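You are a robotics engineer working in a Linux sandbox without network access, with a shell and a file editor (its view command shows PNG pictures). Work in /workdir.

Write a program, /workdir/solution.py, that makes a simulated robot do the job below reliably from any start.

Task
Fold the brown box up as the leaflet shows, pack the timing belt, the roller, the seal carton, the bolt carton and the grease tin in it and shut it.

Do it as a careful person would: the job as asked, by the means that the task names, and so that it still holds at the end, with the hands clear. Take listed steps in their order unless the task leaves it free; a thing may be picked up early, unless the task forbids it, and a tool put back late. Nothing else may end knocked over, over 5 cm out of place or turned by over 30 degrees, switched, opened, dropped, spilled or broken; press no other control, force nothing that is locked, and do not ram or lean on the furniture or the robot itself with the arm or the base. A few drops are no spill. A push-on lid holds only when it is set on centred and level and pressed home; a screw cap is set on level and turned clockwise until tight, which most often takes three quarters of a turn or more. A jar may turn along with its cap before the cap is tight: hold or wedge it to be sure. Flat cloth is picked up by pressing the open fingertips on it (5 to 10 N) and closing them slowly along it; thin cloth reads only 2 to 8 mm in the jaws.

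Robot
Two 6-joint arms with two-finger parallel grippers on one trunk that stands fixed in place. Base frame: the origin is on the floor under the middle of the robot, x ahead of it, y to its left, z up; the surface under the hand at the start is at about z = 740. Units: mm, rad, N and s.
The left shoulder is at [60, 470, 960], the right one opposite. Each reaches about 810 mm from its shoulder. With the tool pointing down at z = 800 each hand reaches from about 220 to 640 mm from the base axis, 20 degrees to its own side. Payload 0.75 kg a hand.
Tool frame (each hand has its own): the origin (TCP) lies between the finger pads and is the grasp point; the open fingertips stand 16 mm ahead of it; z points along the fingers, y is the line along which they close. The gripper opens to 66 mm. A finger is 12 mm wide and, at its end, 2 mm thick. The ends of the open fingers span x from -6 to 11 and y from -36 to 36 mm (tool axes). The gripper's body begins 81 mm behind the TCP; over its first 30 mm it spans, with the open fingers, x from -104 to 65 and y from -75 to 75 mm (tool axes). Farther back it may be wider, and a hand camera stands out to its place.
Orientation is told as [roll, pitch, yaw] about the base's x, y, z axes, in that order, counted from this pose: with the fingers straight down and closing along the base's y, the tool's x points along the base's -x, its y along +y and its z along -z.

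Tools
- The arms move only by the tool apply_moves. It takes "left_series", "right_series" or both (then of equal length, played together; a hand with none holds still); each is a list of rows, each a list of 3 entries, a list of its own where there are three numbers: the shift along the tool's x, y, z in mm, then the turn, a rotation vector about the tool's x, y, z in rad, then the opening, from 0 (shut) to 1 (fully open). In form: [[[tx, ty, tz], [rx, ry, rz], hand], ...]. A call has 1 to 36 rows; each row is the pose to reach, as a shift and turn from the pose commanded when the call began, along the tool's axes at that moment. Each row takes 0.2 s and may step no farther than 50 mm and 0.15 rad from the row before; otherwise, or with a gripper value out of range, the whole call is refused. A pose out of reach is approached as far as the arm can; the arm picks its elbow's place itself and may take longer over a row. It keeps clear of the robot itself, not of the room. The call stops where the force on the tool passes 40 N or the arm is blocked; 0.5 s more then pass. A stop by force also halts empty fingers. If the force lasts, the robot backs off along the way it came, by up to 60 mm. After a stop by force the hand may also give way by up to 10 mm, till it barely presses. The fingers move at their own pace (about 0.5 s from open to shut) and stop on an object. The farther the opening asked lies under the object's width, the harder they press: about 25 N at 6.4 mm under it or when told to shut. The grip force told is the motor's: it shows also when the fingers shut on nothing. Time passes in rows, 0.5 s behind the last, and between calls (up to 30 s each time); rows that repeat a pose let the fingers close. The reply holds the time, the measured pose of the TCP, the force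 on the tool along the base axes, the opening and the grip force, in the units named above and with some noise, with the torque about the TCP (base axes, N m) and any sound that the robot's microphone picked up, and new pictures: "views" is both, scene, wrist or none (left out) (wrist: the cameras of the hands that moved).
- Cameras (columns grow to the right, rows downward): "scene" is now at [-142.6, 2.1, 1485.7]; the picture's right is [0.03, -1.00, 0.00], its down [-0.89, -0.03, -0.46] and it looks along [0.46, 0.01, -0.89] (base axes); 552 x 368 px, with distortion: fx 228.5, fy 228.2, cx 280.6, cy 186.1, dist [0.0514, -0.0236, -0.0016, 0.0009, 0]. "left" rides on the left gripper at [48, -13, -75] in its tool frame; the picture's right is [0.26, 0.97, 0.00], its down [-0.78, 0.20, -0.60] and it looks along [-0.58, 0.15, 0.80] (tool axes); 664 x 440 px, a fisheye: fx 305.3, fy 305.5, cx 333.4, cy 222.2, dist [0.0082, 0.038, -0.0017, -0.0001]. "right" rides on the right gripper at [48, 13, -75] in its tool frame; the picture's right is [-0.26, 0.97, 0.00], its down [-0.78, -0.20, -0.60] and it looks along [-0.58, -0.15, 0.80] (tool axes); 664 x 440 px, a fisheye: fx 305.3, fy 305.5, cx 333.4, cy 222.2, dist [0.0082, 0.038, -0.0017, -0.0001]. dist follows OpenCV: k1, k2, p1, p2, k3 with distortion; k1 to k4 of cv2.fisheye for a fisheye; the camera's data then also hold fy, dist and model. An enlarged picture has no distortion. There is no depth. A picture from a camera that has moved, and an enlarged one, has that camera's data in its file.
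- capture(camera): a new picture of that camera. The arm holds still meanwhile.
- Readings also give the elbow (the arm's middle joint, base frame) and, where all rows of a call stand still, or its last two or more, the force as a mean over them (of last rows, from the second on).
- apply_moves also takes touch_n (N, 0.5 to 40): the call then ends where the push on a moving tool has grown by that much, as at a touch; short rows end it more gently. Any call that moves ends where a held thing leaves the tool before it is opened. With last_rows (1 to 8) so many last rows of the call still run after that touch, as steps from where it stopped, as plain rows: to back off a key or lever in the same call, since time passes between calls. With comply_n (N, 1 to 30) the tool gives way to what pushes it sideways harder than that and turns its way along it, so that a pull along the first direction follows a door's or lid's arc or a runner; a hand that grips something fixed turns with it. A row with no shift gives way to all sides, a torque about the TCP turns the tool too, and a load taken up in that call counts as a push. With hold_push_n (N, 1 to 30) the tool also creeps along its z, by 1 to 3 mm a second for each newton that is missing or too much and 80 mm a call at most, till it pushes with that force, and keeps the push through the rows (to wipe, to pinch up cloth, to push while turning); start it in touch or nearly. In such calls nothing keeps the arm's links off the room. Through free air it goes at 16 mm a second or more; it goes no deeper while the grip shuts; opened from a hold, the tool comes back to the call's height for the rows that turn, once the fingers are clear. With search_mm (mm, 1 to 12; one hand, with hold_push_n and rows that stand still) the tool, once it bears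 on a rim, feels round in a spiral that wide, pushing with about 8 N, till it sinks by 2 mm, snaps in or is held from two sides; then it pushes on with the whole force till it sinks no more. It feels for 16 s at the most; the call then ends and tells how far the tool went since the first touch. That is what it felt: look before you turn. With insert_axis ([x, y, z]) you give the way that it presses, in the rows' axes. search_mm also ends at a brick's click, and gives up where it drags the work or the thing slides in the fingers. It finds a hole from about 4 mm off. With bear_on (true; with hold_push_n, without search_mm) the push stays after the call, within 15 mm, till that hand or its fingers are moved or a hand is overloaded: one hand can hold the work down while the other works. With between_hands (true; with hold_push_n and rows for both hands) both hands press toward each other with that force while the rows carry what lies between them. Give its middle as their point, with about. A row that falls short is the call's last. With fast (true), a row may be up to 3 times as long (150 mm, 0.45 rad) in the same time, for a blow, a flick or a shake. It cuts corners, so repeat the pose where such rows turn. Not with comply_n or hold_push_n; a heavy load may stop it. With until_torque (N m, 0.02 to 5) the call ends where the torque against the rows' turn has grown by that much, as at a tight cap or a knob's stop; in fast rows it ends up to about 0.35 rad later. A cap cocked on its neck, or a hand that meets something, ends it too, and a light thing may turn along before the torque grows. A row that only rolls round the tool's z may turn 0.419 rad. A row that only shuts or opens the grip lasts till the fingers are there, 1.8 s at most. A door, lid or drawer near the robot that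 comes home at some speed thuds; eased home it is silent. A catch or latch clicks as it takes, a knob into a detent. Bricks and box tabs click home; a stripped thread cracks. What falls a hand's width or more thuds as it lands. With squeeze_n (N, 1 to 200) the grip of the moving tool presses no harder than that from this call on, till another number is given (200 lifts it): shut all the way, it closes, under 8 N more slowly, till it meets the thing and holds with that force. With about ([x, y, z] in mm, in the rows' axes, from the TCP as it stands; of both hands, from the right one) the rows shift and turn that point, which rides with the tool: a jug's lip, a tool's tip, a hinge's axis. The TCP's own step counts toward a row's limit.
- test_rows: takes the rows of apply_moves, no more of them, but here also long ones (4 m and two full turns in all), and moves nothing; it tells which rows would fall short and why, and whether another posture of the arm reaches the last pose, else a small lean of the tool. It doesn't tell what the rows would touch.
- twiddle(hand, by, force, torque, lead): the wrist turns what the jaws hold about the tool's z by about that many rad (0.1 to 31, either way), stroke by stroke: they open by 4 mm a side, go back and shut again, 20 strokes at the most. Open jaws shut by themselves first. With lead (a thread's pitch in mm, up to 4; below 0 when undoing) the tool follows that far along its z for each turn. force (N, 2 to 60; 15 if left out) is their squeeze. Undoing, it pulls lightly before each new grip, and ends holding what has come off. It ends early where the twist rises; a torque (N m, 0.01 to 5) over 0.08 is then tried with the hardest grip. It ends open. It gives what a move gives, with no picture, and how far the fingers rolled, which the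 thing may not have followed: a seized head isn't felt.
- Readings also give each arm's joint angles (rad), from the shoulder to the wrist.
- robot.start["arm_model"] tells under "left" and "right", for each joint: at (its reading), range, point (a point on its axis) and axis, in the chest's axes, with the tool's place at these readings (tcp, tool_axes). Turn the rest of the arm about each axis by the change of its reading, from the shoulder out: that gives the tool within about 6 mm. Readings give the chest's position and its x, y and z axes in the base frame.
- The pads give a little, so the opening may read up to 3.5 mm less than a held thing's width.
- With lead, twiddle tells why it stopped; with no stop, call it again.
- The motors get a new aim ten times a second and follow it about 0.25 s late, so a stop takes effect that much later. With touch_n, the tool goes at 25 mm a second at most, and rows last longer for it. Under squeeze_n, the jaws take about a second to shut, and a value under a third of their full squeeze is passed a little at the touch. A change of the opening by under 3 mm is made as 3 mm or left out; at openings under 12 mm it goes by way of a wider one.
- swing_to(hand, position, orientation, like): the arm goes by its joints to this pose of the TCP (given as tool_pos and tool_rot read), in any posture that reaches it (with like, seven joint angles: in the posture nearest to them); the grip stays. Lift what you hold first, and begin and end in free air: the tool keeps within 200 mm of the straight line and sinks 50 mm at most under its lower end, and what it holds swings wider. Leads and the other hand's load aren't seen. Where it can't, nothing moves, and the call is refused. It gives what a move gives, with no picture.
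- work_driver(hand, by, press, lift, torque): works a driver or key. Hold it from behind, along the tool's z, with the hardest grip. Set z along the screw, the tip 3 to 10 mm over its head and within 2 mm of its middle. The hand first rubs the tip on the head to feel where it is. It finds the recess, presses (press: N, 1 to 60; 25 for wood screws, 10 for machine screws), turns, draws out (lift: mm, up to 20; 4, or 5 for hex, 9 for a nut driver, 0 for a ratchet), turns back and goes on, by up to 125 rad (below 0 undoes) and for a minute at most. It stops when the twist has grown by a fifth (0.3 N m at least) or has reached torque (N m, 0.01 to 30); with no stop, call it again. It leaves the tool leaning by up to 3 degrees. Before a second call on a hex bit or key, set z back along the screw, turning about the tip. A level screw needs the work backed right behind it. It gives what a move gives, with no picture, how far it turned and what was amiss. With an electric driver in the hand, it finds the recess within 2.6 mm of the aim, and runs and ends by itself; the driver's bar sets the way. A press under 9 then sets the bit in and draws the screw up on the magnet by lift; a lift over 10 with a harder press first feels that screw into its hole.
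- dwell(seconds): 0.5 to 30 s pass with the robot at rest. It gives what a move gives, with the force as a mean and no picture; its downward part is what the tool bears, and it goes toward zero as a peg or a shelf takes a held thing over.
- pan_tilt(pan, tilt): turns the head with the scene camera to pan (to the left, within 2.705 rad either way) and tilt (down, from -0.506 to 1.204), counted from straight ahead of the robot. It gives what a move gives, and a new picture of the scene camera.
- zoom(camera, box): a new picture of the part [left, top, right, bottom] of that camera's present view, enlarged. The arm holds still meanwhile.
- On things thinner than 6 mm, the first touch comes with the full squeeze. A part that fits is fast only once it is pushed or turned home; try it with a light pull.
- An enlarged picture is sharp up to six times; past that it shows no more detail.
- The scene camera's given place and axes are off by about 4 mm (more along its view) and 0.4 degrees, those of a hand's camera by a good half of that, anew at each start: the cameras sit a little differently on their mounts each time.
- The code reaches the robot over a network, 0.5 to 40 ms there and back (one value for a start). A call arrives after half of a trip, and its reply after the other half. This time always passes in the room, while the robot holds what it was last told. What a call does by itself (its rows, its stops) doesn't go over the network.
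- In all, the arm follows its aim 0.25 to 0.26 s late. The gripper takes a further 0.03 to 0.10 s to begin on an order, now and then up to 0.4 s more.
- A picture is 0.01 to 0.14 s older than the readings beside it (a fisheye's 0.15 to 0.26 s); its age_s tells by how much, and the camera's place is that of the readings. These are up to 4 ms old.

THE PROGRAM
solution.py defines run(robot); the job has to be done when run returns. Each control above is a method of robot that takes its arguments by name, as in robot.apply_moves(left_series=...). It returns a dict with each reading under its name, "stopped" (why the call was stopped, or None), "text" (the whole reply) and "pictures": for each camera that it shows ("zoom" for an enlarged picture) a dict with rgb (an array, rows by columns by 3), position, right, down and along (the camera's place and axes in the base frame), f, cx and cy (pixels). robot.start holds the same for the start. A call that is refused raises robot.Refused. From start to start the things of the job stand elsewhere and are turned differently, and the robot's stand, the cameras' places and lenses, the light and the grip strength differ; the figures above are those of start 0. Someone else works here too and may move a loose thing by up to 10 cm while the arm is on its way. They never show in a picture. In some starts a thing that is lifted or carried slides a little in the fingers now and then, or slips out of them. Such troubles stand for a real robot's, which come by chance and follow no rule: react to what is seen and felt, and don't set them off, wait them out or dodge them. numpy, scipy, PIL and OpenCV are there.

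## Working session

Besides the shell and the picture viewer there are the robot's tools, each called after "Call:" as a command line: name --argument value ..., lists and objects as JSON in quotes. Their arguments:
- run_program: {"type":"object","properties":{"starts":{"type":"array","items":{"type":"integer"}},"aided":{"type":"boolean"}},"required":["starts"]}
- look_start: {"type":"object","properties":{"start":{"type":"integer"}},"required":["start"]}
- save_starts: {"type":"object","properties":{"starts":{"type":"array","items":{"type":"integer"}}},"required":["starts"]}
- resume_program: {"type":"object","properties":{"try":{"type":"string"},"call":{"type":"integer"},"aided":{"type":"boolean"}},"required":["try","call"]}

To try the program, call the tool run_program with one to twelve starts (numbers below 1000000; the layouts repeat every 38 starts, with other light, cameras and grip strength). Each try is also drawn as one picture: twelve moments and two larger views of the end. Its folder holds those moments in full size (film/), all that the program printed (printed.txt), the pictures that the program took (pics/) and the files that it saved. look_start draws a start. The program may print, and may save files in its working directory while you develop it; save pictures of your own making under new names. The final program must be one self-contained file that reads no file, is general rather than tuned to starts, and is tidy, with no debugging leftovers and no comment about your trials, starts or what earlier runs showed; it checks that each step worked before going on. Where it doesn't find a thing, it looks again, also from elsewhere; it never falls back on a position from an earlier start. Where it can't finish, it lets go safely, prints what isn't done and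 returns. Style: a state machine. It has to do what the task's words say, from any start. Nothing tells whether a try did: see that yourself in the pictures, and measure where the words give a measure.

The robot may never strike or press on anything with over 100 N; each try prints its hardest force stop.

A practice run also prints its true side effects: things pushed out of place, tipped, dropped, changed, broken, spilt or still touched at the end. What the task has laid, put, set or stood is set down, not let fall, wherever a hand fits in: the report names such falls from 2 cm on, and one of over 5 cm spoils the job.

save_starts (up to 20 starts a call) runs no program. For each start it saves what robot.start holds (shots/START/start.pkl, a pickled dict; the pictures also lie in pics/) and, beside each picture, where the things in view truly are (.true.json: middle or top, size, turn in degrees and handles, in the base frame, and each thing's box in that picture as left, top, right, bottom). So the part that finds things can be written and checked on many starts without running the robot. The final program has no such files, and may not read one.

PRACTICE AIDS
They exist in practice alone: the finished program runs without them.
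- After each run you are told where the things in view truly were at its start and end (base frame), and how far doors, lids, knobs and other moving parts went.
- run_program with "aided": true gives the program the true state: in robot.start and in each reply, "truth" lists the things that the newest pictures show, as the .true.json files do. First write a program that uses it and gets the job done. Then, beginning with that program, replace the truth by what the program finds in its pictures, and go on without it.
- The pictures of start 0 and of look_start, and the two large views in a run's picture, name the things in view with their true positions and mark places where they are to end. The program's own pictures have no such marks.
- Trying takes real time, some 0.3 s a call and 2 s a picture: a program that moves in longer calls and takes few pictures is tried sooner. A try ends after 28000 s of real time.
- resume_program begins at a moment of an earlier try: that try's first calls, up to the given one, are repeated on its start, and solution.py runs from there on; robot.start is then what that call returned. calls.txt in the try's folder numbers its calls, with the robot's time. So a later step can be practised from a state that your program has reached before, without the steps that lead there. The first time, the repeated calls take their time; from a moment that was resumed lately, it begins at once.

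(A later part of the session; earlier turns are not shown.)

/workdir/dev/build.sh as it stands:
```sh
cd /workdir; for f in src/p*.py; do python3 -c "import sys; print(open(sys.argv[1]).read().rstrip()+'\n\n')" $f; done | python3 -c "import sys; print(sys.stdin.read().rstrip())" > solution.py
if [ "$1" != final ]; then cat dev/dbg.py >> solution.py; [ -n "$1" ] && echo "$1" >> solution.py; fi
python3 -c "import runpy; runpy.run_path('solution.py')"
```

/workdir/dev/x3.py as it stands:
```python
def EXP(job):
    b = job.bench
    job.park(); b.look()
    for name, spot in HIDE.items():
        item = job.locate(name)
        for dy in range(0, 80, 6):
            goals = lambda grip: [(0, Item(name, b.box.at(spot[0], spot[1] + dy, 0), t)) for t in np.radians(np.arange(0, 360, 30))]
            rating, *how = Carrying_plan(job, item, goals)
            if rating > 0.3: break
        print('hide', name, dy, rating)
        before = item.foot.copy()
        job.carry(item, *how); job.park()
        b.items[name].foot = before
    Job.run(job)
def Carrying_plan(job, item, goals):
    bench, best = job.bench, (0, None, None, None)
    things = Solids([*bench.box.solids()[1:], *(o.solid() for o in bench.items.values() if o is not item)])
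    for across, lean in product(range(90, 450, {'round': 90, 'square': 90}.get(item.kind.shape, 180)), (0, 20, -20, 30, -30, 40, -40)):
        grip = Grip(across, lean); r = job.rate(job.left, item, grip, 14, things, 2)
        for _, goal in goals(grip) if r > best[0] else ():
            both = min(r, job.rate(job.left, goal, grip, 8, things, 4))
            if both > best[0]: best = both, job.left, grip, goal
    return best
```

```bash
cd /workdir && sed -n 56,80p runs/152_start95/printed.txt | cut -c1-200; grep -c "ffe=" runs/155_start95/moves.txt; grep "ffe=" runs/152_start95/moves.txt | tail -1 | sed 's/|.*#/#/' | cut -c1-220; sh dev/build.sh final; cmp solution.py dev/final_154.py && echo same
```

```text
== fold the far front ear in @call 375 t=722
  look30[377] s q=0.98 at [405.7 -59.7   0.4] err [2.9 2.5 0.4]
  look31[384] r q=0.99 at [406.7 -60.9   0.5] err [2.9 2.9 0.5] ffe=-38/-38
  look32[403] r q=0.99 at [407.1 -61.2   0.5] err [3.3 2.8 0.5] ffe=82/82
== bend the inner wall @call 406 t=782
  look33[408] s q=0.99 at [407.1 -62.2   0.5] err [2.9 2.4 0.4]
  drag[418] [399. -60.   0.]
  look34[421] s q=0.99 at [402.1 -59.8   0.2] err [2.7 2.6 0.4]
  look35[424] r q=1.00 at [402.1 -59.7   0.2] err [2.7 2.7 0.5] wt=0/-0
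  look36[436] r q=0.99 at [402.9 -58.4   0.4] err [2.7 3.2 0.5] wt=9/4 iw=0/7
  look37[448] r q=0.99 at [405.2 -54.4   0.2] err [3.4 4.  0.1] wt=22/6 iw=0/16
== lock the front wall @call 449 t=868
  look38[451] s q=0.99 at [405.2 -54.8   0.2] err [3.4 3.6 0.1] fw=-1/-0 wt=20/6 iw=1/16
  look39[452] s q=0.99 at [405.1 -54.8   0.2] err [3.3 3.6 0.1] wt=20/6 iw=1/16
  drag[461] [391. -60.   0.]
  look40[464] s q=0.99 at [395.5 -60.    0.4] err [0.7 1.6 1.8] wt=20/6 iw=1/16
  look41[471] r q=0.99 at [396.3 -61.1   0.4] err [2.9 2.7 0.5] fw=-2/0 wt=20/6 iw=4/16
  look42[474] r q=0.99 at [396.3 -61.2   0.4] err [2.9 2.6 0.5] wt=20/6 iw=4/16 fs=82/80
  look43[489] r q=0.98 at [394.4 -62.9  -0.7] err [2.8 2.3 0.4] wt=20/6 iw=3/16 fs=83/92 ns=81/80
  look44[504] r q=0.99 at [394.9 -62.9  -0.6] err [3.1 2.9 0.6] fw=-2/-0 wt=19/6 iw=5/16 fs=83/92 ns=81/91
  roll_front[518] w=19.0 fw=89 wt=95 iw=64 fs=90 ffe=90 fbe=87 ns=90 nbe=89
   NOTE[529] heard: click, click lock_front:1513 front:2080
  lock_front[534] w=30.5 fw=89 wt=93 iw=86 fs=90 ffe=90 fbe=87 ns=90 nfe=90 nbe=89
  seat_front[548] w=0.0 fw=89 wt=95 iw=84 fs=90 ffe=90 fbe=87 ns=90 nfe=90 nbe=89
  look45[552] r q=0.99 at [397.5 -62.2   0.9] err [2.5 3.4 0.6] fw=90/89 wt=88/95 iw=88/84
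0
983 travel:551 park:1205 shut:2175 # fw=89 wt=94 iw=85 l=93 flap=87 fs=90 ffe=90 fwg=89 nfe=90
same
```

Call:
run_program --starts '[26,27,28,29,30,31,32,33,34,35,36,37]' --aided false

```text
start 26: the program ran to its end; ended at 1585 s after 866 calls; force stops 1, the hardest at 40 N; side effects: none; picture: runs/156_start26/film.png
truly, at the start (base frame, mm): brown box middle [321.0, -64.0, 741.0], turned 20.0 degrees; timing belt middle [577.0, -356.0, 753.0], turned 16.0 degrees; brown box inside top [321.0, -62.0, 743.0], turned 20.0 degrees; roller middle [377.0, -410.0, 753.0], turned 27.0 degrees; seal carton middle [520.0, 386.0, 751.0], turned -82.0 degrees; bolt carton middle [410.0, 319.0, 752.0], turned -171.0 degrees; grease tin middle [310.0, 393.0, 752.0], turned 83.0 degrees; brown box right lid wing middle [350.0, 191.0, 741.0], turned to 0.0 degrees (shut 90.0, open 0.0); brown box lid middle [243.0, 148.0, 741.0], turned to -0.0 degrees (shut 90.0, open 0.0); brown box right back ear middle [399.0, 87.0, 741.0], turned to 0.0 degrees (shut 90.0, open 0.0); brown box back wall middle [281.0, 45.0, 741.0], turned to -0.0 degrees (shut 90.0, open 0.0); brown box front wall middle [361.0, -173.0, 741.0], turned to -0.0 degrees (shut 90.0, open 0.0); brown box wall top middle [371.0, -198.0, 741.0], turned to -0.0 degrees (shut 90.0, open 0.0); brown box lid flap middle [206.0, 248.0, 741.0], turned to 0.0 degrees (shut 90.0, open 0.0); brown box left side middle [203.0, -108.0, 741.0], turned to 0.0 degrees (shut 90.0, open 0.0); brown box inner wall middle [380.0, -224.0, 741.0], turned to -0.0 degrees (shut 90.0, open 0.0)
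truly, at the end (base frame, mm): brown box middle [378.0, -25.0, 741.0], turned -2.0 degrees; brown box inside top [378.0, -23.0, 743.0], turned -2.0 degrees; grease tin middle [439.0, 11.0, 755.0], turned -99.0 degrees; vice jaw middle [183.0, -780.0, 950.0], slid to -0.0 (shut 0.0, open 80.0); vice screw bar middle [108.0, -780.0, 926.0], turned to -0.0 degrees (shut 0.0, open 200.0); scrap tray middle [425.0, 710.0, 753.0], turned -90.0 degrees
truly, parts that move: brown box right lid wing turns from 90 (shut) to 0 (open) degrees: 0 at the start, 0 to 161.9 on the way, 90.8 at the end; brown box lid turns from 90 (shut) to 0 (open) degrees: -0 at the start, -0.3 to 93 on the way, 93 at the end; brown box right back ear turns from 90 (shut) to 0 (open) degrees: 0 at the start, -77.6 to 156.3 on the way, 89.4 at the end; brown box back wall turns from 90 (shut) to 0 (open) degrees: -0 at the start, -0.2 to 90.5 on the way, 87.4 at the end; brown box front wall turns from 90 (shut) to 0 (open) degrees: -0 at the start, -0.2 to 90.7 on the way, 89.4 at the end; brown box wall top turns from 90 (shut) to 0 (open) degrees: -0 at the start, -0 to 97.5 on the way, 94 at the end; brown box lid flap turns from 90 (shut) to 0 (open) degrees: 0 at the start, 0 to 108.3 on the way, 86.6 at the end; brown box left side turns from 90 (shut) to 0 (open) degrees: 0 at the start, 0 to 158.9 on the way, 89.7 at the end
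Failed to raise the far side: a move was stopped: stopped in row 17 (left hand): the force on the tool passed its limit at 40 N (the readings are from after the stop); the commanded pose is now the measured one.
The box is folded, packed and shut.

start 27: the program ran to its end; ended at 1815 s after 941 calls; force stops 0; side effects: none; picture: runs/156_start27/film.png
truly, at the start (base frame, mm): brown box middle [476.0, -119.0, 741.0], turned 9.0 degrees; timing belt middle [748.0, -345.0, 753.0], turned 158.0 degrees; brown box inside top [476.0, -117.0, 743.0], turned 9.0 degrees; roller middle [459.0, -399.0, 753.0], turned -120.0 degrees; seal carton middle [610.0, 334.0, 751.0], turned 52.0 degrees; bolt carton middle [494.0, 454.0, 752.0], turned 177.0 degrees; grease tin middle [309.0, 256.0, 752.0], turned -16.0 degrees; brown box left side middle [352.0, -138.0, 741.0], turned to 0.0 degrees (shut 90.0, open 0.0); brown box left front ear middle [370.0, -254.0, 741.0], turned to -0.0 degrees (shut 90.0, open 0.0); brown box left back ear middle [335.0, -24.0, 741.0], turned to 0.0 degrees (shut 90.0, open 0.0); brown box front wall middle [494.0, -233.0, 741.0], turned to -0.0 degrees (shut 90.0, open 0.0); brown box back wall middle [459.0, -5.0, 741.0], turned to -0.0 degrees (shut 90.0, open 0.0); brown box wall top middle [498.0, -261.0, 741.0], turned to -0.0 degrees (shut 90.0, open 0.0); brown box inner wall middle [502.0, -287.0, 741.0], turned to 0.0 degrees (shut 90.0, open 0.0); brown box right side middle [601.0, -100.0, 741.0], turned to 0.0 degrees (shut 90.0, open 0.0); brown box left lid wing middle [328.0, 91.0, 741.0], turned to 0.0 degrees (shut 90.0, open 0.0)
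truly, at the end (base frame, mm): brown box middle [383.0, -29.0, 741.0], turned -2.0 degrees; brown box inside top [383.0, -27.0, 743.0], turned -2.0 degrees; grease tin middle [450.0, 7.0, 755.0], turned 165.0 degrees; vice jaw middle [283.0, -780.0, 950.0], slid to -0.0 (shut 0.0, open 80.0); vice screw bar middle [208.0, -780.0, 926.0], turned to -0.0 degrees (shut 0.0, open 200.0); scrap tray middle [525.0, 710.0, 753.0], turned -90.0 degrees
truly, parts that move: brown box left side turns from 90 (shut) to 0 (open) degrees: 0 at the start, 0 to 158.9 on the way, 89.5 at the end; brown box left front ear turns from 90 (shut) to 0 (open) degrees: -0 at the start, -71.2 to 148.2 on the way, 89.6 at the end; brown box left back ear turns from 90 (shut) to 0 (open) degrees: 0 at the start, -71.1 to 155.6 on the way, 89.4 at the end; brown box front wall turns from 90 (shut) to 0 (open) degrees: -0 at the start, -0.2 to 90.6 on the way, 89.4 at the end; brown box back wall turns from 90 (shut) to 0 (open) degrees: -0 at the start, -0.2 to 90.5 on the way, 87.4 at the end; brown box wall top turns from 90 (shut) to 0 (open) degrees: -0 at the start, -0 to 98.7 on the way, 92.9 at the end; brown box inner wall turns from 90 (shut) to 0 (open) degrees: 0 at the start, -0.1 to 109.7 on the way, 86.2 at the end; brown box right side turns from 90 (shut) to 0 (open) degrees: 0 at the start, 0 to 161 on the way, 89.5 at the end
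The box is folded, packed and shut.

start 28: the program ran to its end; ended at 1781 s after 955 calls; force stops 0; side effects: none; picture: runs/156_start28/film.png
truly, at the start (base frame, mm): brown box middle [425.0, -70.0, 741.0], turned 9.0 degrees; timing belt middle [369.0, -468.0, 753.0], turned -127.0 degrees; brown box inside top [425.0, -68.0, 743.0], turned 9.0 degrees; roller middle [286.0, -343.0, 753.0], turned 166.0 degrees; seal carton middle [301.0, 333.0, 751.0], turned 172.0 degrees; bolt carton middle [540.0, 248.0, 752.0], turned -73.0 degrees; grease tin middle [691.0, 218.0, 752.0], turned -120.0 degrees; scrap tray middle [475.0, 660.0, 753.0], turned -90.0 degrees; brown box left side middle [301.0, -89.0, 741.0], turned to 0.0 degrees (shut 90.0, open 0.0); brown box left front ear middle [319.0, -205.0, 741.0], turned to -0.0 degrees (shut 90.0, open 0.0); brown box front wall middle [442.0, -184.0, 741.0], turned to -0.0 degrees (shut 90.0, open 0.0); brown box wall top middle [447.0, -211.0, 741.0], turned to -0.0 degrees (shut 90.0, open 0.0); brown box inner wall middle [451.0, -238.0, 741.0], turned to 0.0 degrees (shut 90.0, open 0.0); brown box left back ear middle [283.0, 25.0, 741.0], turned to 0.0 degrees (shut 90.0, open 0.0); filter bowl middle [500.0, 1040.0, 772.0], turned -90.0 degrees; brown box back wall middle [407.0, 45.0, 741.0], turned to -0.0 degrees (shut 90.0, open 0.0)
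truly, at the end (base frame, mm): brown box middle [369.0, -27.0, 741.0], turned -1.0 degrees; brown box inside top [369.0, -25.0, 743.0], turned -1.0 degrees; grease tin middle [431.0, 10.0, 755.0], turned -92.0 degrees; vice jaw middle [233.0, -830.0, 950.0], slid to -0.0 (shut 0.0, open 80.0); vice screw bar middle [158.0, -830.0, 926.0], turned to -0.0 degrees (shut 0.0, open 200.0); scrap tray middle [475.0, 660.0, 753.0], turned -90.0 degrees
truly, parts that move: brown box left side turns from 90 (shut) to 0 (open) degrees: 0 at the start, 0 to 159.3 on the way, 89.7 at the end; brown box left front ear turns from 90 (shut) to 0 (open) degrees: -0 at the start, -73.2 to 147.7 on the way, 89.6 at the end; brown box front wall turns from 90 (shut) to 0 (open) degrees: -0 at the start, -0.2 to 90.5 on the way, 89.4 at the end; brown box wall top turns from 90 (shut) to 0 (open) degrees: -0 at the start, -0.1 to 97.2 on the way, 94.1 at the end; brown box inner wall turns from 90 (shut) to 0 (open) degrees: 0 at the start, -0.6 to 109.6 on the way, 85 at the end; brown box left back ear turns from 90 (shut) to 0 (open) degrees: 0 at the start, -73.2 to 159.3 on the way, 89.4 at the end; brown box back wall turns from 90 (shut) to 0 (open) degrees: -0 at the start, -0.2 to 90.5 on the way, 87.3 at the end; brown box lid flap turns from 90 (shut) to 0 (open) degrees: 0 at the start, 0 to 109.8 on the way, 86.9 at the end
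The box is folded, packed and shut.

start 29: the program ran to its end; ended at 1690 s after 904 calls; force stops 0; side effects: none; picture: runs/156_start29/film.png
truly, at the start (base frame, mm): brown box middle [395.0, -95.0, 741.0], turned -3.0 degrees; timing belt middle [595.0, -370.0, 753.0], turned 148.0 degrees; brown box inside top [395.0, -93.0, 743.0], turned -3.0 degrees; roller middle [399.0, -370.0, 753.0], turned 14.0 degrees; seal carton middle [591.0, 353.0, 751.0], turned -133.0 degrees; bolt carton middle [318.0, 371.0, 752.0], turned 151.0 degrees; grease tin middle [624.0, 256.0, 752.0], turned 129.0 degrees; brown box lid middle [405.0, 131.0, 741.0], turned to 0.0 degrees (shut 90.0, open 0.0); brown box lid flap middle [411.0, 237.0, 741.0], turned to 0.0 degrees (shut 90.0, open 0.0); brown box left lid wing middle [290.0, 140.0, 741.0], turned to 0.0 degrees (shut 90.0, open 0.0); brown box right lid wing middle [521.0, 129.0, 741.0], turned to 0.0 degrees (shut 90.0, open 0.0); brown box back wall middle [400.0, 21.0, 741.0], turned to -0.0 degrees (shut 90.0, open 0.0); brown box left front ear middle [264.0, -206.0, 741.0], turned to -0.0 degrees (shut 90.0, open 0.0); brown box front wall middle [389.0, -211.0, 741.0], turned to -0.0 degrees (shut 90.0, open 0.0); brown box left side middle [269.0, -89.0, 741.0], turned to 0.0 degrees (shut 90.0, open 0.0); brown box wall top middle [388.0, -238.0, 741.0], turned to -0.0 degrees (shut 90.0, open 0.0)
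truly, at the end (base frame, mm): brown box middle [383.0, -18.0, 741.0], turned -1.0 degrees; brown box inside top [383.0, -16.0, 743.0], turned -1.0 degrees; grease tin middle [446.0, 21.0, 755.0], turned 146.0 degrees; vice jaw middle [283.0, -780.0, 950.0], slid to -0.0 (shut 0.0, open 80.0); vice screw bar middle [208.0, -780.0, 926.0], turned to -0.0 degrees (shut 0.0, open 200.0); scrap tray middle [525.0, 710.0, 753.0], turned -90.0 degrees
truly, parts that move: brown box lid turns from 90 (shut) to 0 (open) degrees: 0 at the start, -0.4 to 92.9 on the way, 92.9 at the end; brown box lid flap turns from 90 (shut) to 0 (open) degrees: 0 at the start, 0 to 107.9 on the way, 86.7 at the end; brown box left lid wing turns from 90 (shut) to 0 (open) degrees: 0 at the start, 0 to 160.8 on the way, 89.6 at the end; brown box right lid wing turns from 90 (shut) to 0 (open) degrees: 0 at the start, 0 to 161.7 on the way, 87.8 at the end; brown box back wall turns from 90 (shut) to 0 (open) degrees: -0 at the start, -0.2 to 90.5 on the way, 87.3 at the end; brown box left front ear turns from 90 (shut) to 0 (open) degrees: -0 at the start, -65.7 to 146.2 on the way, 89.6 at the end; brown box front wall turns from 90 (shut) to 0 (open) degrees: -0 at the start, -0.2 to 90.7 on the way, 89.4 at the end; brown box left side turns from 90 (shut) to 0 (open) degrees: 0 at the start, 0 to 156.9 on the way, 89.7 at the end
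Failed to raise the near side: the grease tin is not in the fingers.
The box is folded, packed and shut.

start 30: the program ran to its end; ended at 1787 s after 940 calls; force stops 0; side effects: none; picture: runs/156_start30/film.png
truly, at the start (base frame, mm): brown box middle [337.0, -105.0, 741.0], turned -9.0 degrees; timing belt middle [652.0, -430.0, 753.0], turned -155.0 degrees; brown box inside top [337.0, -104.0, 743.0], turned -9.0 degrees; roller middle [357.0, -468.0, 753.0], turned 38.0 degrees; seal carton middle [357.0, 333.0, 751.0], turned 170.0 degrees; bolt carton middle [453.0, 356.0, 752.0], turned -92.0 degrees; grease tin middle [527.0, 246.0, 752.0], turned -17.0 degrees; brown box front wall middle [318.0, -220.0, 741.0], turned to -0.0 degrees (shut 90.0, open 0.0); brown box right front ear middle [441.0, -242.0, 741.0], turned to -0.0 degrees (shut 90.0, open 0.0); brown box right side middle [461.0, -126.0, 741.0], turned to 0.0 degrees (shut 90.0, open 0.0); brown box wall top middle [313.0, -247.0, 741.0], turned to -0.0 degrees (shut 90.0, open 0.0); brown box inner wall middle [309.0, -273.0, 741.0], turned to 0.0 degrees (shut 90.0, open 0.0); brown box back wall middle [356.0, 9.0, 741.0], turned to -0.0 degrees (shut 90.0, open 0.0); brown box left front ear middle [194.0, -201.0, 741.0], turned to -0.0 degrees (shut 90.0, open 0.0); brown box left side middle [213.0, -85.0, 741.0], turned to 0.0 degrees (shut 90.0, open 0.0); brown box right back ear middle [480.0, -12.0, 741.0], turned to 0.0 degrees (shut 90.0, open 0.0)
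truly, at the end (base frame, mm): brown box middle [376.0, -17.0, 741.0], turned 1.0 degrees; brown box inside top [376.0, -15.0, 743.0], turned 1.0 degrees; grease tin middle [440.0, 22.0, 755.0], turned 73.0 degrees; vice jaw middle [183.0, -830.0, 950.0], slid to -0.0 (shut 0.0, open 80.0); scrap tray middle [425.0, 660.0, 753.0], turned -90.0 degrees
truly, parts that move: brown box front wall turns from 90 (shut) to 0 (open) degrees: -0 at the start, -0.2 to 90.6 on the way, 89.4 at the end; brown box right front ear turns from 90 (shut) to 0 (open) degrees: -0 at the start, -76.6 to 148.4 on the way, 89.6 at the end; brown box right side turns from 90 (shut) to 0 (open) degrees: 0 at the start, 0 to 160.4 on the way, 89.7 at the end; brown box wall top turns from 90 (shut) to 0 (open) degrees: -0 at the start, -0 to 97.5 on the way, 94.2 at the end; brown box inner wall turns from 90 (shut) to 0 (open) degrees: 0 at the start, -0.1 to 109.3 on the way, 84.9 at the end; brown box back wall turns from 90 (shut) to 0 (open) degrees: -0 at the start, -0.2 to 90.5 on the way, 87.4 at the end; brown box left front ear turns from 90 (shut) to 0 (open) degrees: -0 at the start, -68.3 to 146.9 on the way, 89.6 at the end; brown box left side turns from 90 (shut) to 0 (open) degrees: 0 at the start, 0 to 158.4 on the way, 89.7 at the end
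The box is folded, packed and shut.

start 31: the program ran to its end; ended at 1717 s after 907 calls; force stops 0; side effects: none; picture: runs/156_start31/film.png
truly, at the start (base frame, mm): brown box middle [403.0, -238.0, 741.0], turned 21.0 degrees; timing belt middle [629.0, -506.0, 753.0], turned 154.0 degrees; brown box inside top [402.0, -236.0, 743.0], turned 21.0 degrees; roller middle [390.0, -529.0, 753.0], turned 55.0 degrees; seal carton middle [318.0, 240.0, 751.0], turned -83.0 degrees; bolt carton middle [442.0, 252.0, 752.0], turned -106.0 degrees; grease tin middle [580.0, 241.0, 752.0], turned 78.0 degrees; brown box front wall middle [445.0, -346.0, 741.0], turned to -0.0 degrees (shut 90.0, open 0.0); brown box wall top middle [455.0, -371.0, 741.0], turned to -0.0 degrees (shut 90.0, open 0.0); brown box inner wall middle [465.0, -396.0, 741.0], turned to 0.0 degrees (shut 90.0, open 0.0); brown box left front ear middle [329.0, -393.0, 741.0], turned to -0.0 degrees (shut 90.0, open 0.0); brown box lid flap middle [281.0, 72.0, 741.0], turned to 0.0 degrees (shut 90.0, open 0.0); brown box left side middle [286.0, -284.0, 741.0], turned to 0.0 degrees (shut 90.0, open 0.0); brown box lid middle [320.0, -27.0, 741.0], turned to 0.0 degrees (shut 90.0, open 0.0); brown box right front ear middle [563.0, -301.0, 741.0], turned to -0.0 degrees (shut 90.0, open 0.0); brown box left lid wing middle [211.0, -66.0, 741.0], turned to 0.0 degrees (shut 90.0, open 0.0)
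truly, at the end (base frame, mm): brown box middle [375.0, -24.0, 741.0], turned -1.0 degrees; brown box inside top [375.0, -22.0, 743.0], turned -1.0 degrees; grease tin middle [440.0, 13.0, 755.0], turned -102.0 degrees; scrap tray middle [475.0, 610.0, 753.0], turned -90.0 degrees; vice jaw middle [233.0, -880.0, 950.0], slid to -0.0 (shut 0.0, open 80.0); vice screw bar middle [158.0, -880.0, 926.0], turned to -0.0 degrees (shut 0.0, open 200.0)
truly, parts that move: brown box front wall turns from 90 (shut) to 0 (open) degrees: -0 at the start, -0.6 to 90.6 on the way, 89.4 at the end; brown box wall top turns from 90 (shut) to 0 (open) degrees: -0 at the start, -0.1 to 97.6 on the way, 94.2 at the end; brown box inner wall turns from 90 (shut) to 0 (open) degrees: 0 at the start, 0 to 109.5 on the way, 85 at the end; brown box left front ear turns from 90 (shut) to 0 (open) degrees: -0 at the start, -70.5 to 162 on the way, 89.6 at the end; brown box lid flap turns from 90 (shut) to 0 (open) degrees: 0 at the start, 0 to 113.3 on the way, 86.7 at the end; brown box left side turns from 90 (shut) to 0 (open) degrees: 0 at the start, 0 to 158.5 on the way, 89.7 at the end; brown box lid turns from 90 (shut) to 0 (open) degrees: 0 at the start, -0.4 to 92.9 on the way, 92.9 at the end; brown box right front ear turns from 90 (shut) to 0 (open) degrees: -0 at the start, -76.2 to 145.7 on the way, 89.6 at the end
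The box is folded, packed and shut.

start 32: the program ran to its end; ended at 1757 s after 918 calls; force stops 0; side effects: none; picture: runs/156_start32/film.png
truly, at the start (base frame, mm): brown box middle [368.0, -45.0, 741.0], turned -21.0 degrees; timing belt middle [647.0, -354.0, 753.0], turned -2.0 degrees; brown box inside top [369.0, -43.0, 743.0], turned -21.0 degrees; roller middle [304.0, -388.0, 753.0], turned 107.0 degrees; seal carton middle [298.0, 279.0, 751.0], turned -37.0 degrees; bolt carton middle [529.0, 315.0, 752.0], turned -114.0 degrees; grease tin middle [668.0, 396.0, 752.0], turned 122.0 degrees; brown box front wall middle [328.0, -153.0, 741.0], turned to -0.0 degrees (shut 90.0, open 0.0); brown box wall top middle [318.0, -179.0, 741.0], turned to -0.0 degrees (shut 90.0, open 0.0); brown box inner wall middle [309.0, -204.0, 741.0], turned to 0.0 degrees (shut 90.0, open 0.0); brown box left front ear middle [210.0, -111.0, 741.0], turned to -0.0 degrees (shut 90.0, open 0.0); brown box right front ear middle [445.0, -199.0, 741.0], turned to -0.0 degrees (shut 90.0, open 0.0); brown box left side middle [251.0, -1.0, 741.0], turned to 0.0 degrees (shut 90.0, open 0.0); brown box left back ear middle [291.0, 107.0, 741.0], turned to 0.0 degrees (shut 90.0, open 0.0); brown box right side middle [486.0, -89.0, 741.0], turned to 0.0 degrees (shut 90.0, open 0.0); brown box left lid wing middle [340.0, 211.0, 741.0], turned to 0.0 degrees (shut 90.0, open 0.0)
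truly, at the end (base frame, mm): brown box middle [378.0, -19.0, 741.0], turned -1.0 degrees; brown box inside top [378.0, -17.0, 743.0], turned -1.0 degrees; roller middle [442.0, -48.0, 756.0], turned -74.0 degrees; bolt carton middle [379.0, -48.0, 755.0], turned 89.0 degrees; grease tin middle [440.0, 19.0, 755.0], turned 150.0 degrees; vice jaw middle [233.0, -780.0, 950.0], slid to -0.0 (shut 0.0, open 80.0); vice screw bar middle [158.0, -780.0, 926.0], turned to -0.0 degrees (shut 0.0, open 200.0); scrap tray middle [475.0, 710.0, 753.0], turned -90.0 degrees
truly, parts that move: brown box front wall turns from 90 (shut) to 0 (open) degrees: -0 at the start, -0.2 to 90.6 on the way, 89.4 at the end; brown box wall top turns from 90 (shut) to 0 (open) degrees: -0 at the start, -0 to 97.6 on the way, 93.7 at the end; brown box inner wall turns from 90 (shut) to 0 (open) degrees: 0 at the start, 0 to 110.2 on the way, 85.4 at the end; brown box left front ear turns from 90 (shut) to 0 (open) degrees: -0 at the start, -66 to 145.9 on the way, 89.6 at the end; brown box right front ear turns from 90 (shut) to 0 (open) degrees: -0 at the start, -76.4 to 146.9 on the way, 89.6 at the end; brown box left side turns from 90 (shut) to 0 (open) degrees: 0 at the start, 0 to 156.8 on the way, 89.6 at the end; brown box left back ear turns from 90 (shut) to 0 (open) degrees: 0 at the start, -65.9 to 156.7 on the way, 89.4 at the end; brown box right side turns from 90 (shut) to 0 (open) degrees: 0 at the start, 0 to 160.3 on the way, 89.6 at the end
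Failed to raise the far side: the seal carton is not in the fingers.
The box is folded, packed and shut.

start 33: the program ran to its end; ended at 1760 s after 941 calls; force stops 0; side effects: none; picture: runs/156_start33/film.png
truly, at the start (base frame, mm): brown box middle [456.0, -119.0, 741.0], turned 6.0 degrees; timing belt middle [594.0, -461.0, 753.0], turned -40.0 degrees; brown box inside top [456.0, -118.0, 743.0], turned 6.0 degrees; roller middle [454.0, -393.0, 753.0], turned 85.0 degrees; seal carton middle [388.0, 310.0, 751.0], turned -29.0 degrees; bolt carton middle [667.0, 303.0, 752.0], turned 132.0 degrees; grease tin middle [565.0, 278.0, 752.0], turned -6.0 degrees; brown box left lid wing middle [317.0, 96.0, 741.0], turned to 0.0 degrees (shut 90.0, open 0.0); brown box lid middle [432.0, 106.0, 741.0], turned to 0.0 degrees (shut 90.0, open 0.0); brown box lid flap middle [421.0, 211.0, 741.0], turned to 0.0 degrees (shut 90.0, open 0.0); brown box left side middle [331.0, -133.0, 741.0], turned to 0.0 degrees (shut 90.0, open 0.0); brown box left back ear middle [319.0, -18.0, 741.0], turned to 0.0 degrees (shut 90.0, open 0.0); brown box back wall middle [444.0, -4.0, 741.0], turned to -0.0 degrees (shut 90.0, open 0.0); brown box left front ear middle [344.0, -250.0, 741.0], turned to -0.0 degrees (shut 90.0, open 0.0); brown box right lid wing middle [547.0, 121.0, 741.0], turned to 0.0 degrees (shut 90.0, open 0.0); brown box front wall middle [469.0, -235.0, 741.0], turned to -0.0 degrees (shut 90.0, open 0.0)
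truly, at the end (base frame, mm): brown box middle [381.0, -27.0, 741.0], turned 0.0 degrees; brown box inside top [381.0, -25.0, 743.0], turned 0.0 degrees; grease tin middle [444.0, 11.0, 755.0], turned 114.0 degrees; vice jaw middle [283.0, -780.0, 950.0], slid to -0.0 (shut 0.0, open 80.0); vice screw bar middle [208.0, -780.0, 926.0], turned to -0.0 degrees (shut 0.0, open 200.0); scrap tray middle [525.0, 710.0, 753.0], turned -90.0 degrees
truly, parts that move: brown box left lid wing turns from 90 (shut) to 0 (open) degrees: 0 at the start, 0 to 160.7 on the way, 88.8 at the end; brown box lid turns from 90 (shut) to 0 (open) degrees: 0 at the start, -0.2 to 92.8 on the way, 92.8 at the end; brown box lid flap turns from 90 (shut) to 0 (open) degrees: 0 at the start, 0 to 114.6 on the way, 86.8 at the end; brown box left side turns from 90 (shut) to 0 (open) degrees: 0 at the start, 0 to 158.5 on the way, 89.6 at the end; brown box left back ear turns from 90 (shut) to 0 (open) degrees: 0 at the start, -70.8 to 156 on the way, 89.4 at the end; brown box back wall turns from 90 (shut) to 0 (open) degrees: -0 at the start, -0.2 to 90.5 on the way, 87.3 at the end; brown box left front ear turns from 90 (shut) to 0 (open) degrees: -0 at the start, -70.8 to 150.7 on the way, 89.6 at the end; brown box right lid wing turns from 90 (shut) to 0 (open) degrees: 0 at the start, 0 to 164 on the way, 87.9 at the end
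The box is folded, packed and shut.

start 34: the program ran to its end; ended at 1767 s after 957 calls; force stops 0; side effects: none; picture: runs/156_start34/film.png
truly, at the start (base frame, mm): brown box middle [359.0, -121.0, 741.0], turned -2.0 degrees; timing belt middle [369.0, -389.0, 753.0], turned -27.0 degrees; brown box inside top [359.0, -120.0, 743.0], turned -2.0 degrees; roller middle [496.0, -434.0, 753.0], turned -68.0 degrees; seal carton middle [379.0, 318.0, 751.0], turned 59.0 degrees; bolt carton middle [387.0, 405.0, 752.0], turned -93.0 degrees; grease tin middle [514.0, 232.0, 752.0], turned 19.0 degrees; brown box front wall middle [355.0, -237.0, 741.0], turned to -0.0 degrees (shut 90.0, open 0.0); brown box wall top middle [354.0, -264.0, 741.0], turned to -0.0 degrees (shut 90.0, open 0.0); brown box inner wall middle [353.0, -291.0, 741.0], turned to 0.0 degrees (shut 90.0, open 0.0); brown box right front ear middle [480.0, -243.0, 741.0], turned to -0.0 degrees (shut 90.0, open 0.0); brown box right side middle [485.0, -126.0, 741.0], turned to 0.0 degrees (shut 90.0, open 0.0); brown box left front ear middle [230.0, -234.0, 741.0], turned to -0.0 degrees (shut 90.0, open 0.0); brown box left side middle [234.0, -117.0, 741.0], turned to 0.0 degrees (shut 90.0, open 0.0); brown box left lid wing middle [252.0, 112.0, 741.0], turned to 0.0 degrees (shut 90.0, open 0.0); brown box back wall middle [364.0, -6.0, 741.0], turned to -0.0 degrees (shut 90.0, open 0.0)
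truly, at the end (base frame, mm): brown box middle [376.0, -28.0, 741.0], turned 0.0 degrees; brown box inside top [376.0, -26.0, 743.0], turned 0.0 degrees; grease tin middle [438.0, 11.0, 755.0], turned 107.0 degrees; vice jaw middle [183.0, -780.0, 950.0], slid to -0.0 (shut 0.0, open 80.0); scrap tray middle [425.0, 710.0, 753.0], turned -90.0 degrees
truly, parts that move: brown box front wall turns from 90 (shut) to 0 (open) degrees: -0 at the start, -0.2 to 90.1 on the way, 89.4 at the end; brown box wall top turns from 90 (shut) to 0 (open) degrees: -0 at the start, -0.1 to 94.9 on the way, 93.5 at the end; brown box inner wall turns from 90 (shut) to 0 (open) degrees: 0 at the start, 0 to 112 on the way, 85.7 at the end; brown box right front ear turns from 90 (shut) to 0 (open) degrees: -0 at the start, -76 to 146.5 on the way, 89.6 at the end; brown box right side turns from 90 (shut) to 0 (open) degrees: 0 at the start, 0 to 160.2 on the way, 89.6 at the end; brown box left front ear turns from 90 (shut) to 0 (open) degrees: -0 at the start, -70.6 to 147.6 on the way, 89.6 at the end; brown box left side turns from 90 (shut) to 0 (open) degrees: 0 at the start, 0 to 158.5 on the way, 89.6 at the end; brown box left lid wing turns from 90 (shut) to 0 (open) degrees: 0 at the start, 0 to 160.2 on the way, 89 at the end
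The box is folded, packed and shut.

start 35: the program ran to its end; ended at 1749 s after 947 calls; force stops 0; side effects: none; picture: runs/156_start35/film.png
truly, at the start (base frame, mm): brown box middle [367.0, -89.0, 741.0], turned 18.0 degrees; timing belt middle [422.0, -440.0, 753.0], turned -18.0 degrees; brown box inside top [366.0, -88.0, 743.0], turned 18.0 degrees; roller middle [298.0, -421.0, 753.0], turned 69.0 degrees; seal carton middle [447.0, 288.0, 751.0], turned -12.0 degrees; bolt carton middle [543.0, 237.0, 752.0], turned 152.0 degrees; grease tin middle [718.0, 226.0, 752.0], turned -92.0 degrees; brown box inner wall middle [418.0, -251.0, 741.0], turned to -0.0 degrees (shut 90.0, open 0.0); brown box wall top middle [410.0, -226.0, 741.0], turned to -0.0 degrees (shut 90.0, open 0.0); brown box front wall middle [402.0, -200.0, 741.0], turned to -0.0 degrees (shut 90.0, open 0.0); brown box right front ear middle [522.0, -163.0, 741.0], turned to -0.0 degrees (shut 90.0, open 0.0); brown box lid middle [298.0, 126.0, 741.0], turned to -0.0 degrees (shut 90.0, open 0.0); brown box back wall middle [332.0, 21.0, 741.0], turned to -0.0 degrees (shut 90.0, open 0.0); brown box left lid wing middle [187.0, 94.0, 741.0], turned to 0.0 degrees (shut 90.0, open 0.0); brown box left front ear middle [283.0, -239.0, 741.0], turned to -0.0 degrees (shut 90.0, open 0.0); brown box left back ear middle [212.0, -18.0, 741.0], turned to 0.0 degrees (shut 90.0, open 0.0)
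truly, at the end (base frame, mm): brown box middle [382.0, -21.0, 741.0], turned 0.0 degrees; brown box inside top [382.0, -19.0, 743.0], turned 0.0 degrees; grease tin middle [448.0, 16.0, 755.0], turned -59.0 degrees; vice jaw middle [233.0, -830.0, 950.0], slid to -0.0 (shut 0.0, open 80.0); vice screw bar middle [158.0, -830.0, 926.0], turned to -0.0 degrees (shut 0.0, open 200.0); scrap tray middle [475.0, 660.0, 753.0], turned -90.0 degrees
truly, parts that move: brown box inner wall turns from 90 (shut) to 0 (open) degrees: -0 at the start, -0 to 109.4 on the way, 85.1 at the end; brown box wall top turns from 90 (shut) to 0 (open) degrees: -0 at the start, -0.1 to 97.4 on the way, 94 at the end; brown box front wall turns from 90 (shut) to 0 (open) degrees: -0 at the start, -2 to 90.6 on the way, 89.4 at the end; brown box right front ear turns from 90 (shut) to 0 (open) degrees: -0 at the start, -74.9 to 148.9 on the way, 89.6 at the end; brown box lid turns from 90 (shut) to 0 (open) degrees: -0 at the start, -0.4 to 92.8 on the way, 92.8 at the end; brown box back wall turns from 90 (shut) to 0 (open) degrees: -0 at the start, -0.2 to 90.5 on the way, 87.3 at the end; brown box left lid wing turns from 90 (shut) to 0 (open) degrees: 0 at the start, 0 to 159.4 on the way, 89.5 at the end; brown box left front ear turns from 90 (shut) to 0 (open) degrees: -0 at the start, -68.9 to 148.5 on the way, 89.6 at the end
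Failed to raise the far side: the bolt carton is not in the fingers.
The box is folded, packed and shut.

start 36: the program ran to its end; ended at 1605 s after 847 calls; force stops 0; side effects: none; picture: runs/156_start36/film.png
truly, at the start (base frame, mm): brown box middle [391.0, -202.0, 741.0], turned -7.0 degrees; timing belt middle [538.0, -569.0, 753.0], turned -77.0 degrees; brown box inside top [392.0, -200.0, 743.0], turned -7.0 degrees; roller middle [419.0, -463.0, 753.0], turned 9.0 degrees; seal carton middle [385.0, 229.0, 751.0], turned -95.0 degrees; bolt carton middle [386.0, 317.0, 752.0], turned 109.0 degrees; grease tin middle [540.0, 199.0, 752.0], turned 140.0 degrees; brown box left lid wing middle [306.0, 40.0, 741.0], turned to 0.0 degrees (shut 90.0, open 0.0); brown box lid middle [421.0, 22.0, 741.0], turned to 0.0 degrees (shut 90.0, open 0.0); brown box lid flap middle [434.0, 127.0, 741.0], turned to 0.0 degrees (shut 90.0, open 0.0); brown box left back ear middle [282.0, -72.0, 741.0], turned to 0.0 degrees (shut 90.0, open 0.0); brown box back wall middle [406.0, -87.0, 741.0], turned to -0.0 degrees (shut 90.0, open 0.0); brown box right lid wing middle [536.0, 10.0, 741.0], turned to 0.0 degrees (shut 90.0, open 0.0); brown box front wall middle [377.0, -317.0, 741.0], turned to -0.0 degrees (shut 90.0, open 0.0); brown box wall top middle [373.0, -344.0, 741.0], turned to -0.0 degrees (shut 90.0, open 0.0); brown box inner wall middle [370.0, -371.0, 741.0], turned to 0.0 degrees (shut 90.0, open 0.0)
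truly, at the end (base frame, mm): brown box middle [383.0, -20.0, 741.0], turned 1.0 degrees; timing belt middle [538.0, -569.0, 753.0], turned -77.0 degrees; brown box inside top [383.0, -18.0, 743.0], turned 1.0 degrees; roller middle [419.0, -463.0, 753.0], turned 9.0 degrees; seal carton middle [438.0, 407.0, 751.0], turned 0.0 degrees; bolt carton middle [338.0, 388.0, 752.0], turned 180.0 degrees; grease tin middle [539.0, 368.0, 752.0], turned 141.0 degrees; brown box lid flap middle [379.0, 234.0, 908.0], turned to 53.9 degrees (shut 90.0, open 0.0); scrap tray middle [475.0, 610.0, 753.0], turned -90.0 degrees; brown box left lid wing middle [283.0, 161.0, 845.0], turned to 89.1 degrees (shut 90.0, open 0.0); vice jaw middle [233.0, -880.0, 950.0], slid to -0.0 (shut 0.0, open 80.0); brown box lid middle [380.0, 173.0, 830.0], turned to 6.5 degrees (shut 90.0, open 0.0); vice screw bar middle [158.0, -880.0, 926.0], turned to -0.0 degrees (shut 0.0, open 200.0); brown box right lid wing middle [477.0, 164.0, 845.0], turned to 88.8 degrees (shut 90.0, open 0.0)
truly, parts that move: brown box left lid wing turns from 90 (shut) to 0 (open) degrees: 0 at the start, 0 to 160.3 on the way, 89.1 at the end; brown box lid turns from 90 (shut) to 0 (open) degrees: 0 at the start, -0.3 to 18.3 on the way, 6.5 at the end; brown box lid flap turns from 90 (shut) to 0 (open) degrees: 0 at the start, 0 to 103.2 on the way, 53.9 at the end; brown box left back ear turns from 90 (shut) to 0 (open) degrees: 0 at the start, -69.6 to 158.7 on the way, 89.5 at the end; brown box back wall turns from 90 (shut) to 0 (open) degrees: -0 at the start, -0.2 to 37.1 on the way, 37.1 at the end; brown box right lid wing turns from 90 (shut) to 0 (open) degrees: 0 at the start, 0 to 164.8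 on the way, 88.8 at the end; brown box front wall turns from 90 (shut) to 0 (open) degrees: -0 at the start, -0.2 to 90.6 on the way, 89.4 at the end; brown box wall top turns from 90 (shut) to 0 (open) degrees: -0 at the start, -0 to 95.1 on the way, 92.1 at the end
Failed to pack the timing belt: the right camera sees too little of the table.
Failed to pack the timing belt: the right camera sees too little of the table.
Failed to pack the timing belt: the right camera sees too little of the table.
Failed to pack the timing belt: the right camera sees too little of the table.
Failed to pack the timing belt: the right camera sees too little of the table.
Failed to pack the timing belt: the right camera sees too little of the table.
Failed to pack the timing belt: the right camera sees too little of the table.
Failed to pack the timing belt: the right camera sees too little of the table.
Failed to pack the timing belt: the right camera sees too little of the table.
Not done: pack the timing belt, pack the roller, pack the seal carton, pack the bolt carton, pack the grease tin, shut the box.

start 37: the program ran to its end; ended at 1847 s after 989 calls; force stops 0; side effects: none; picture: runs/156_start37/film.png
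truly, at the start (base frame, mm): brown box middle [363.0, -47.0, 741.0], turned 36.0 degrees; timing belt middle [634.0, -298.0, 753.0], turned -6.0 degrees; brown box inside top [362.0, -46.0, 743.0], turned 36.0 degrees; roller middle [399.0, -382.0, 753.0], turned -77.0 degrees; seal carton middle [299.0, 372.0, 751.0], turned 113.0 degrees; bolt carton middle [570.0, 272.0, 752.0], turned -138.0 degrees; grease tin middle [519.0, 346.0, 752.0], turned -99.0 degrees; brown box left side middle [261.0, -122.0, 741.0], turned to 0.0 degrees (shut 90.0, open 0.0); brown box left front ear middle [331.0, -216.0, 741.0], turned to -0.0 degrees (shut 90.0, open 0.0); brown box front wall middle [431.0, -141.0, 741.0], turned to -0.0 degrees (shut 90.0, open 0.0); brown box wall top middle [447.0, -163.0, 741.0], turned to -0.0 degrees (shut 90.0, open 0.0); brown box inner wall middle [463.0, -184.0, 741.0], turned to 0.0 degrees (shut 90.0, open 0.0); brown box left back ear middle [193.0, -29.0, 741.0], turned to 0.0 degrees (shut 90.0, open 0.0); brown box right back ear middle [396.0, 120.0, 741.0], turned to 0.0 degrees (shut 90.0, open 0.0); brown box back wall middle [294.0, 46.0, 741.0], turned to -0.0 degrees (shut 90.0, open 0.0); brown box right lid wing middle [320.0, 206.0, 741.0], turned to 0.0 degrees (shut 90.0, open 0.0)
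truly, at the end (base frame, mm): brown box middle [380.0, -22.0, 741.0], turned 0.0 degrees; brown box inside top [380.0, -21.0, 743.0], turned 0.0 degrees; grease tin middle [443.0, 18.0, 755.0], turned 20.0 degrees; vice jaw middle [183.0, -780.0, 950.0], slid to -0.0 (shut 0.0, open 80.0); vice screw bar middle [108.0, -780.0, 926.0], turned to -0.0 degrees (shut 0.0, open 200.0); scrap tray middle [425.0, 710.0, 753.0], turned -90.0 degrees
truly, parts that move: brown box left side turns from 90 (shut) to 0 (open) degrees: 0 at the start, 0 to 159.8 on the way, 89.4 at the end; brown box left front ear turns from 90 (shut) to 0 (open) degrees: -0 at the start, -74.3 to 143.4 on the way, 89.6 at the end; brown box front wall turns from 90 (shut) to 0 (open) degrees: -0 at the start, -0.2 to 90.6 on the way, 89.4 at the end; brown box wall top turns from 90 (shut) to 0 (open) degrees: -0 at the start, -0.1 to 97.8 on the way, 91.8 at the end; brown box inner wall turns from 90 (shut) to 0 (open) degrees: 0 at the start, 0 to 109.7 on the way, 87.4 at the end; brown box left back ear turns from 90 (shut) to 0 (open) degrees: 0 at the start, -74.2 to 157.9 on the way, 90 at the end; brown box right back ear turns from 90 (shut) to 0 (open) degrees: 0 at the start, -76.5 to 156.3 on the way, 89.4 at the end; brown box back wall turns from 90 (shut) to 0 (open) degrees: -0 at the start, -0.2 to 90.5 on the way, 87.3 at the end
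Failed to pack the roller: a part slipped out of the fingers.
Failed to pack the seal carton: the seal carton is not in the fingers.
The box is folded, packed and shut.
```

```bash
cd /workdir && ls runs/156_start36/pics | grep png | tail -8; tail -14 runs/156_start36/calls.txt | cut -c1-140
```

```text
893_zoom.png
895_right.png
898_zoom.png
899_zoom.png
901_right.png
905_zoom.png
906_zoom.png
908_right.png
834 1578.3 s apply_moves
835 1582.5 s apply_moves
836 1582.5 s zoom
837 1582.5 s zoom
838 1587.2 s apply_moves
839 1588.1 s apply_moves
840 1589.4 s apply_moves
841 1593.5 s apply_moves
842 1593.5 s zoom
843 1593.7 s zoom
844 1598.2 s apply_moves
845 1599.1 s apply_moves
846 1600.4 s apply_moves
847 1604.5 s apply_moves
```

View /workdir/runs/156_start36/film.png

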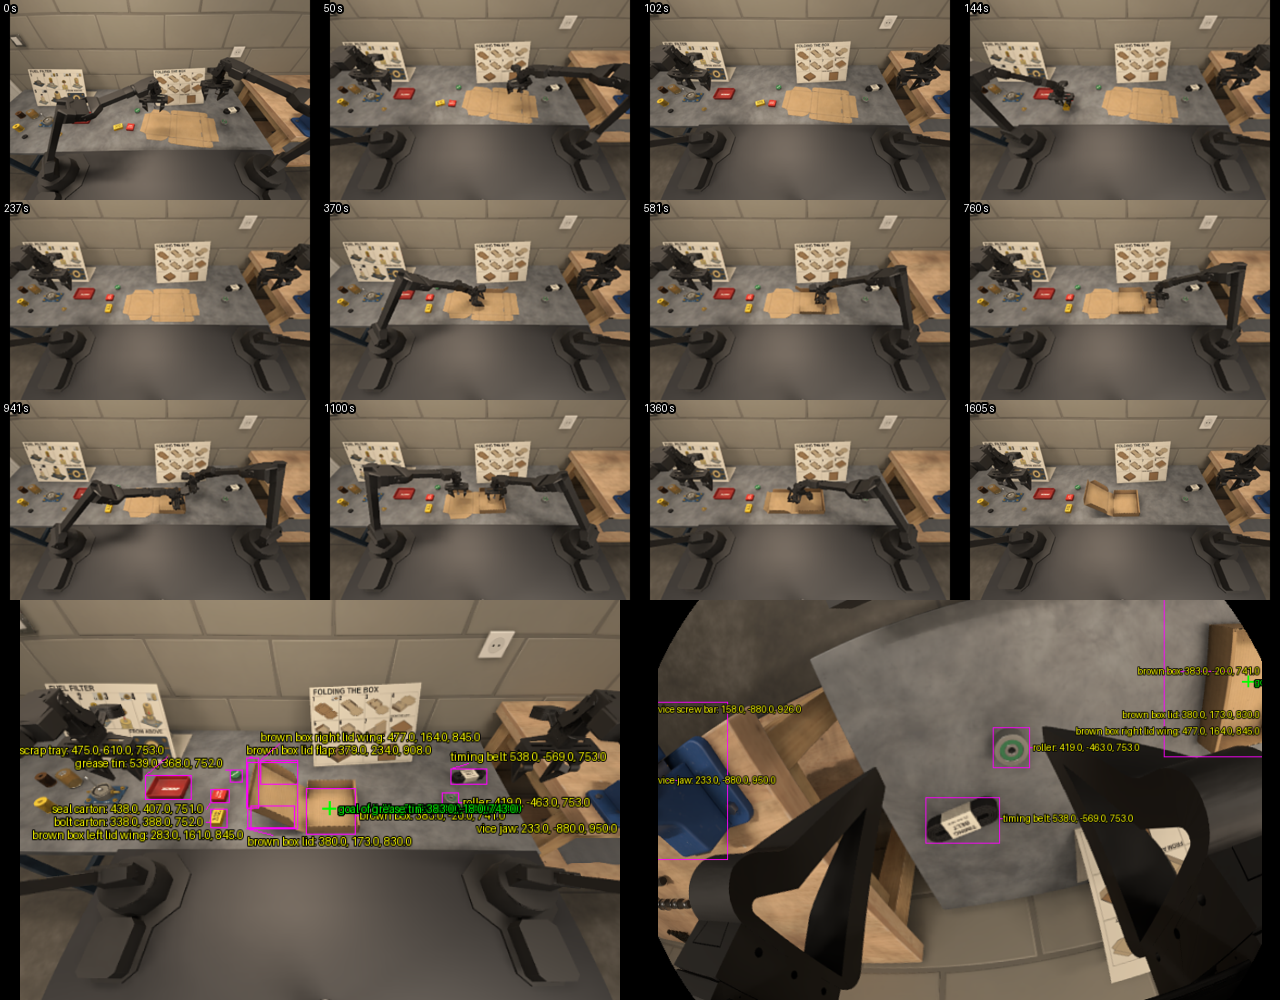

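View /workdir/runs/156_start36/pics/908_right.png

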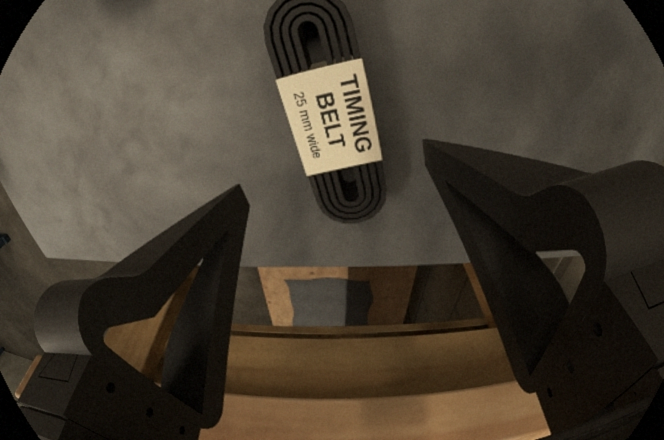

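```bash
cd /workdir && cat runs/156_start36/pics/908_right.json; ls dev | head -80; ls shots | wc -l
```

```text
{"position": [540.6, -523.6, 912.0], "right": [0.9993, -0.0348, -0.0147], "down": [-0.019, -0.8001, 0.5995], "along": [-0.0327, -0.5988, -0.8002], "f": 305.3, "cx": 333.4, "cy": 222.2, "fy": 305.5, "dist": [0.0082, 0.038, -0.0017, -0.0001], "model": "fisheye", "age_s": 0.193}a10.py
a11.py
a12.py
a13.py
a14.py
a15.py
a16.py
a17.py
a5.py
a6.py
a7.py
a8.py
a9.py
b1.py
b2.py
b3.py
b4.py
base.py
build.sh
c1.py
cal_obs.pkl
cam.py
col.py
dbg.py
drop.py
dry.py
e1.py
e10.py
e11.py
e12.py
e13.py
e14.py
e15.py
e16.py
e17.py
e18.py
e19.py
e2.py
e20.py
e21.py
e22.py
e23.py
e24.py
e25.py
e26.py
e27.py
e28.py
e29.py
e3.py
e30.py
e31.py
e32.py
e33.py
e34.py
e35.py
e36.py
e37.py
e38.py
e39.py
e4.py
e40.py
e41.py
e5.py
e6.py
e7.py
e8.py
e9.py
ed.py
ev.sh
final_154.py
fold.py
g.sh
h.py
kin.py
last.sh
lib0.py
lid.py
lidstat.py
log.sh
mk.sh
86
```

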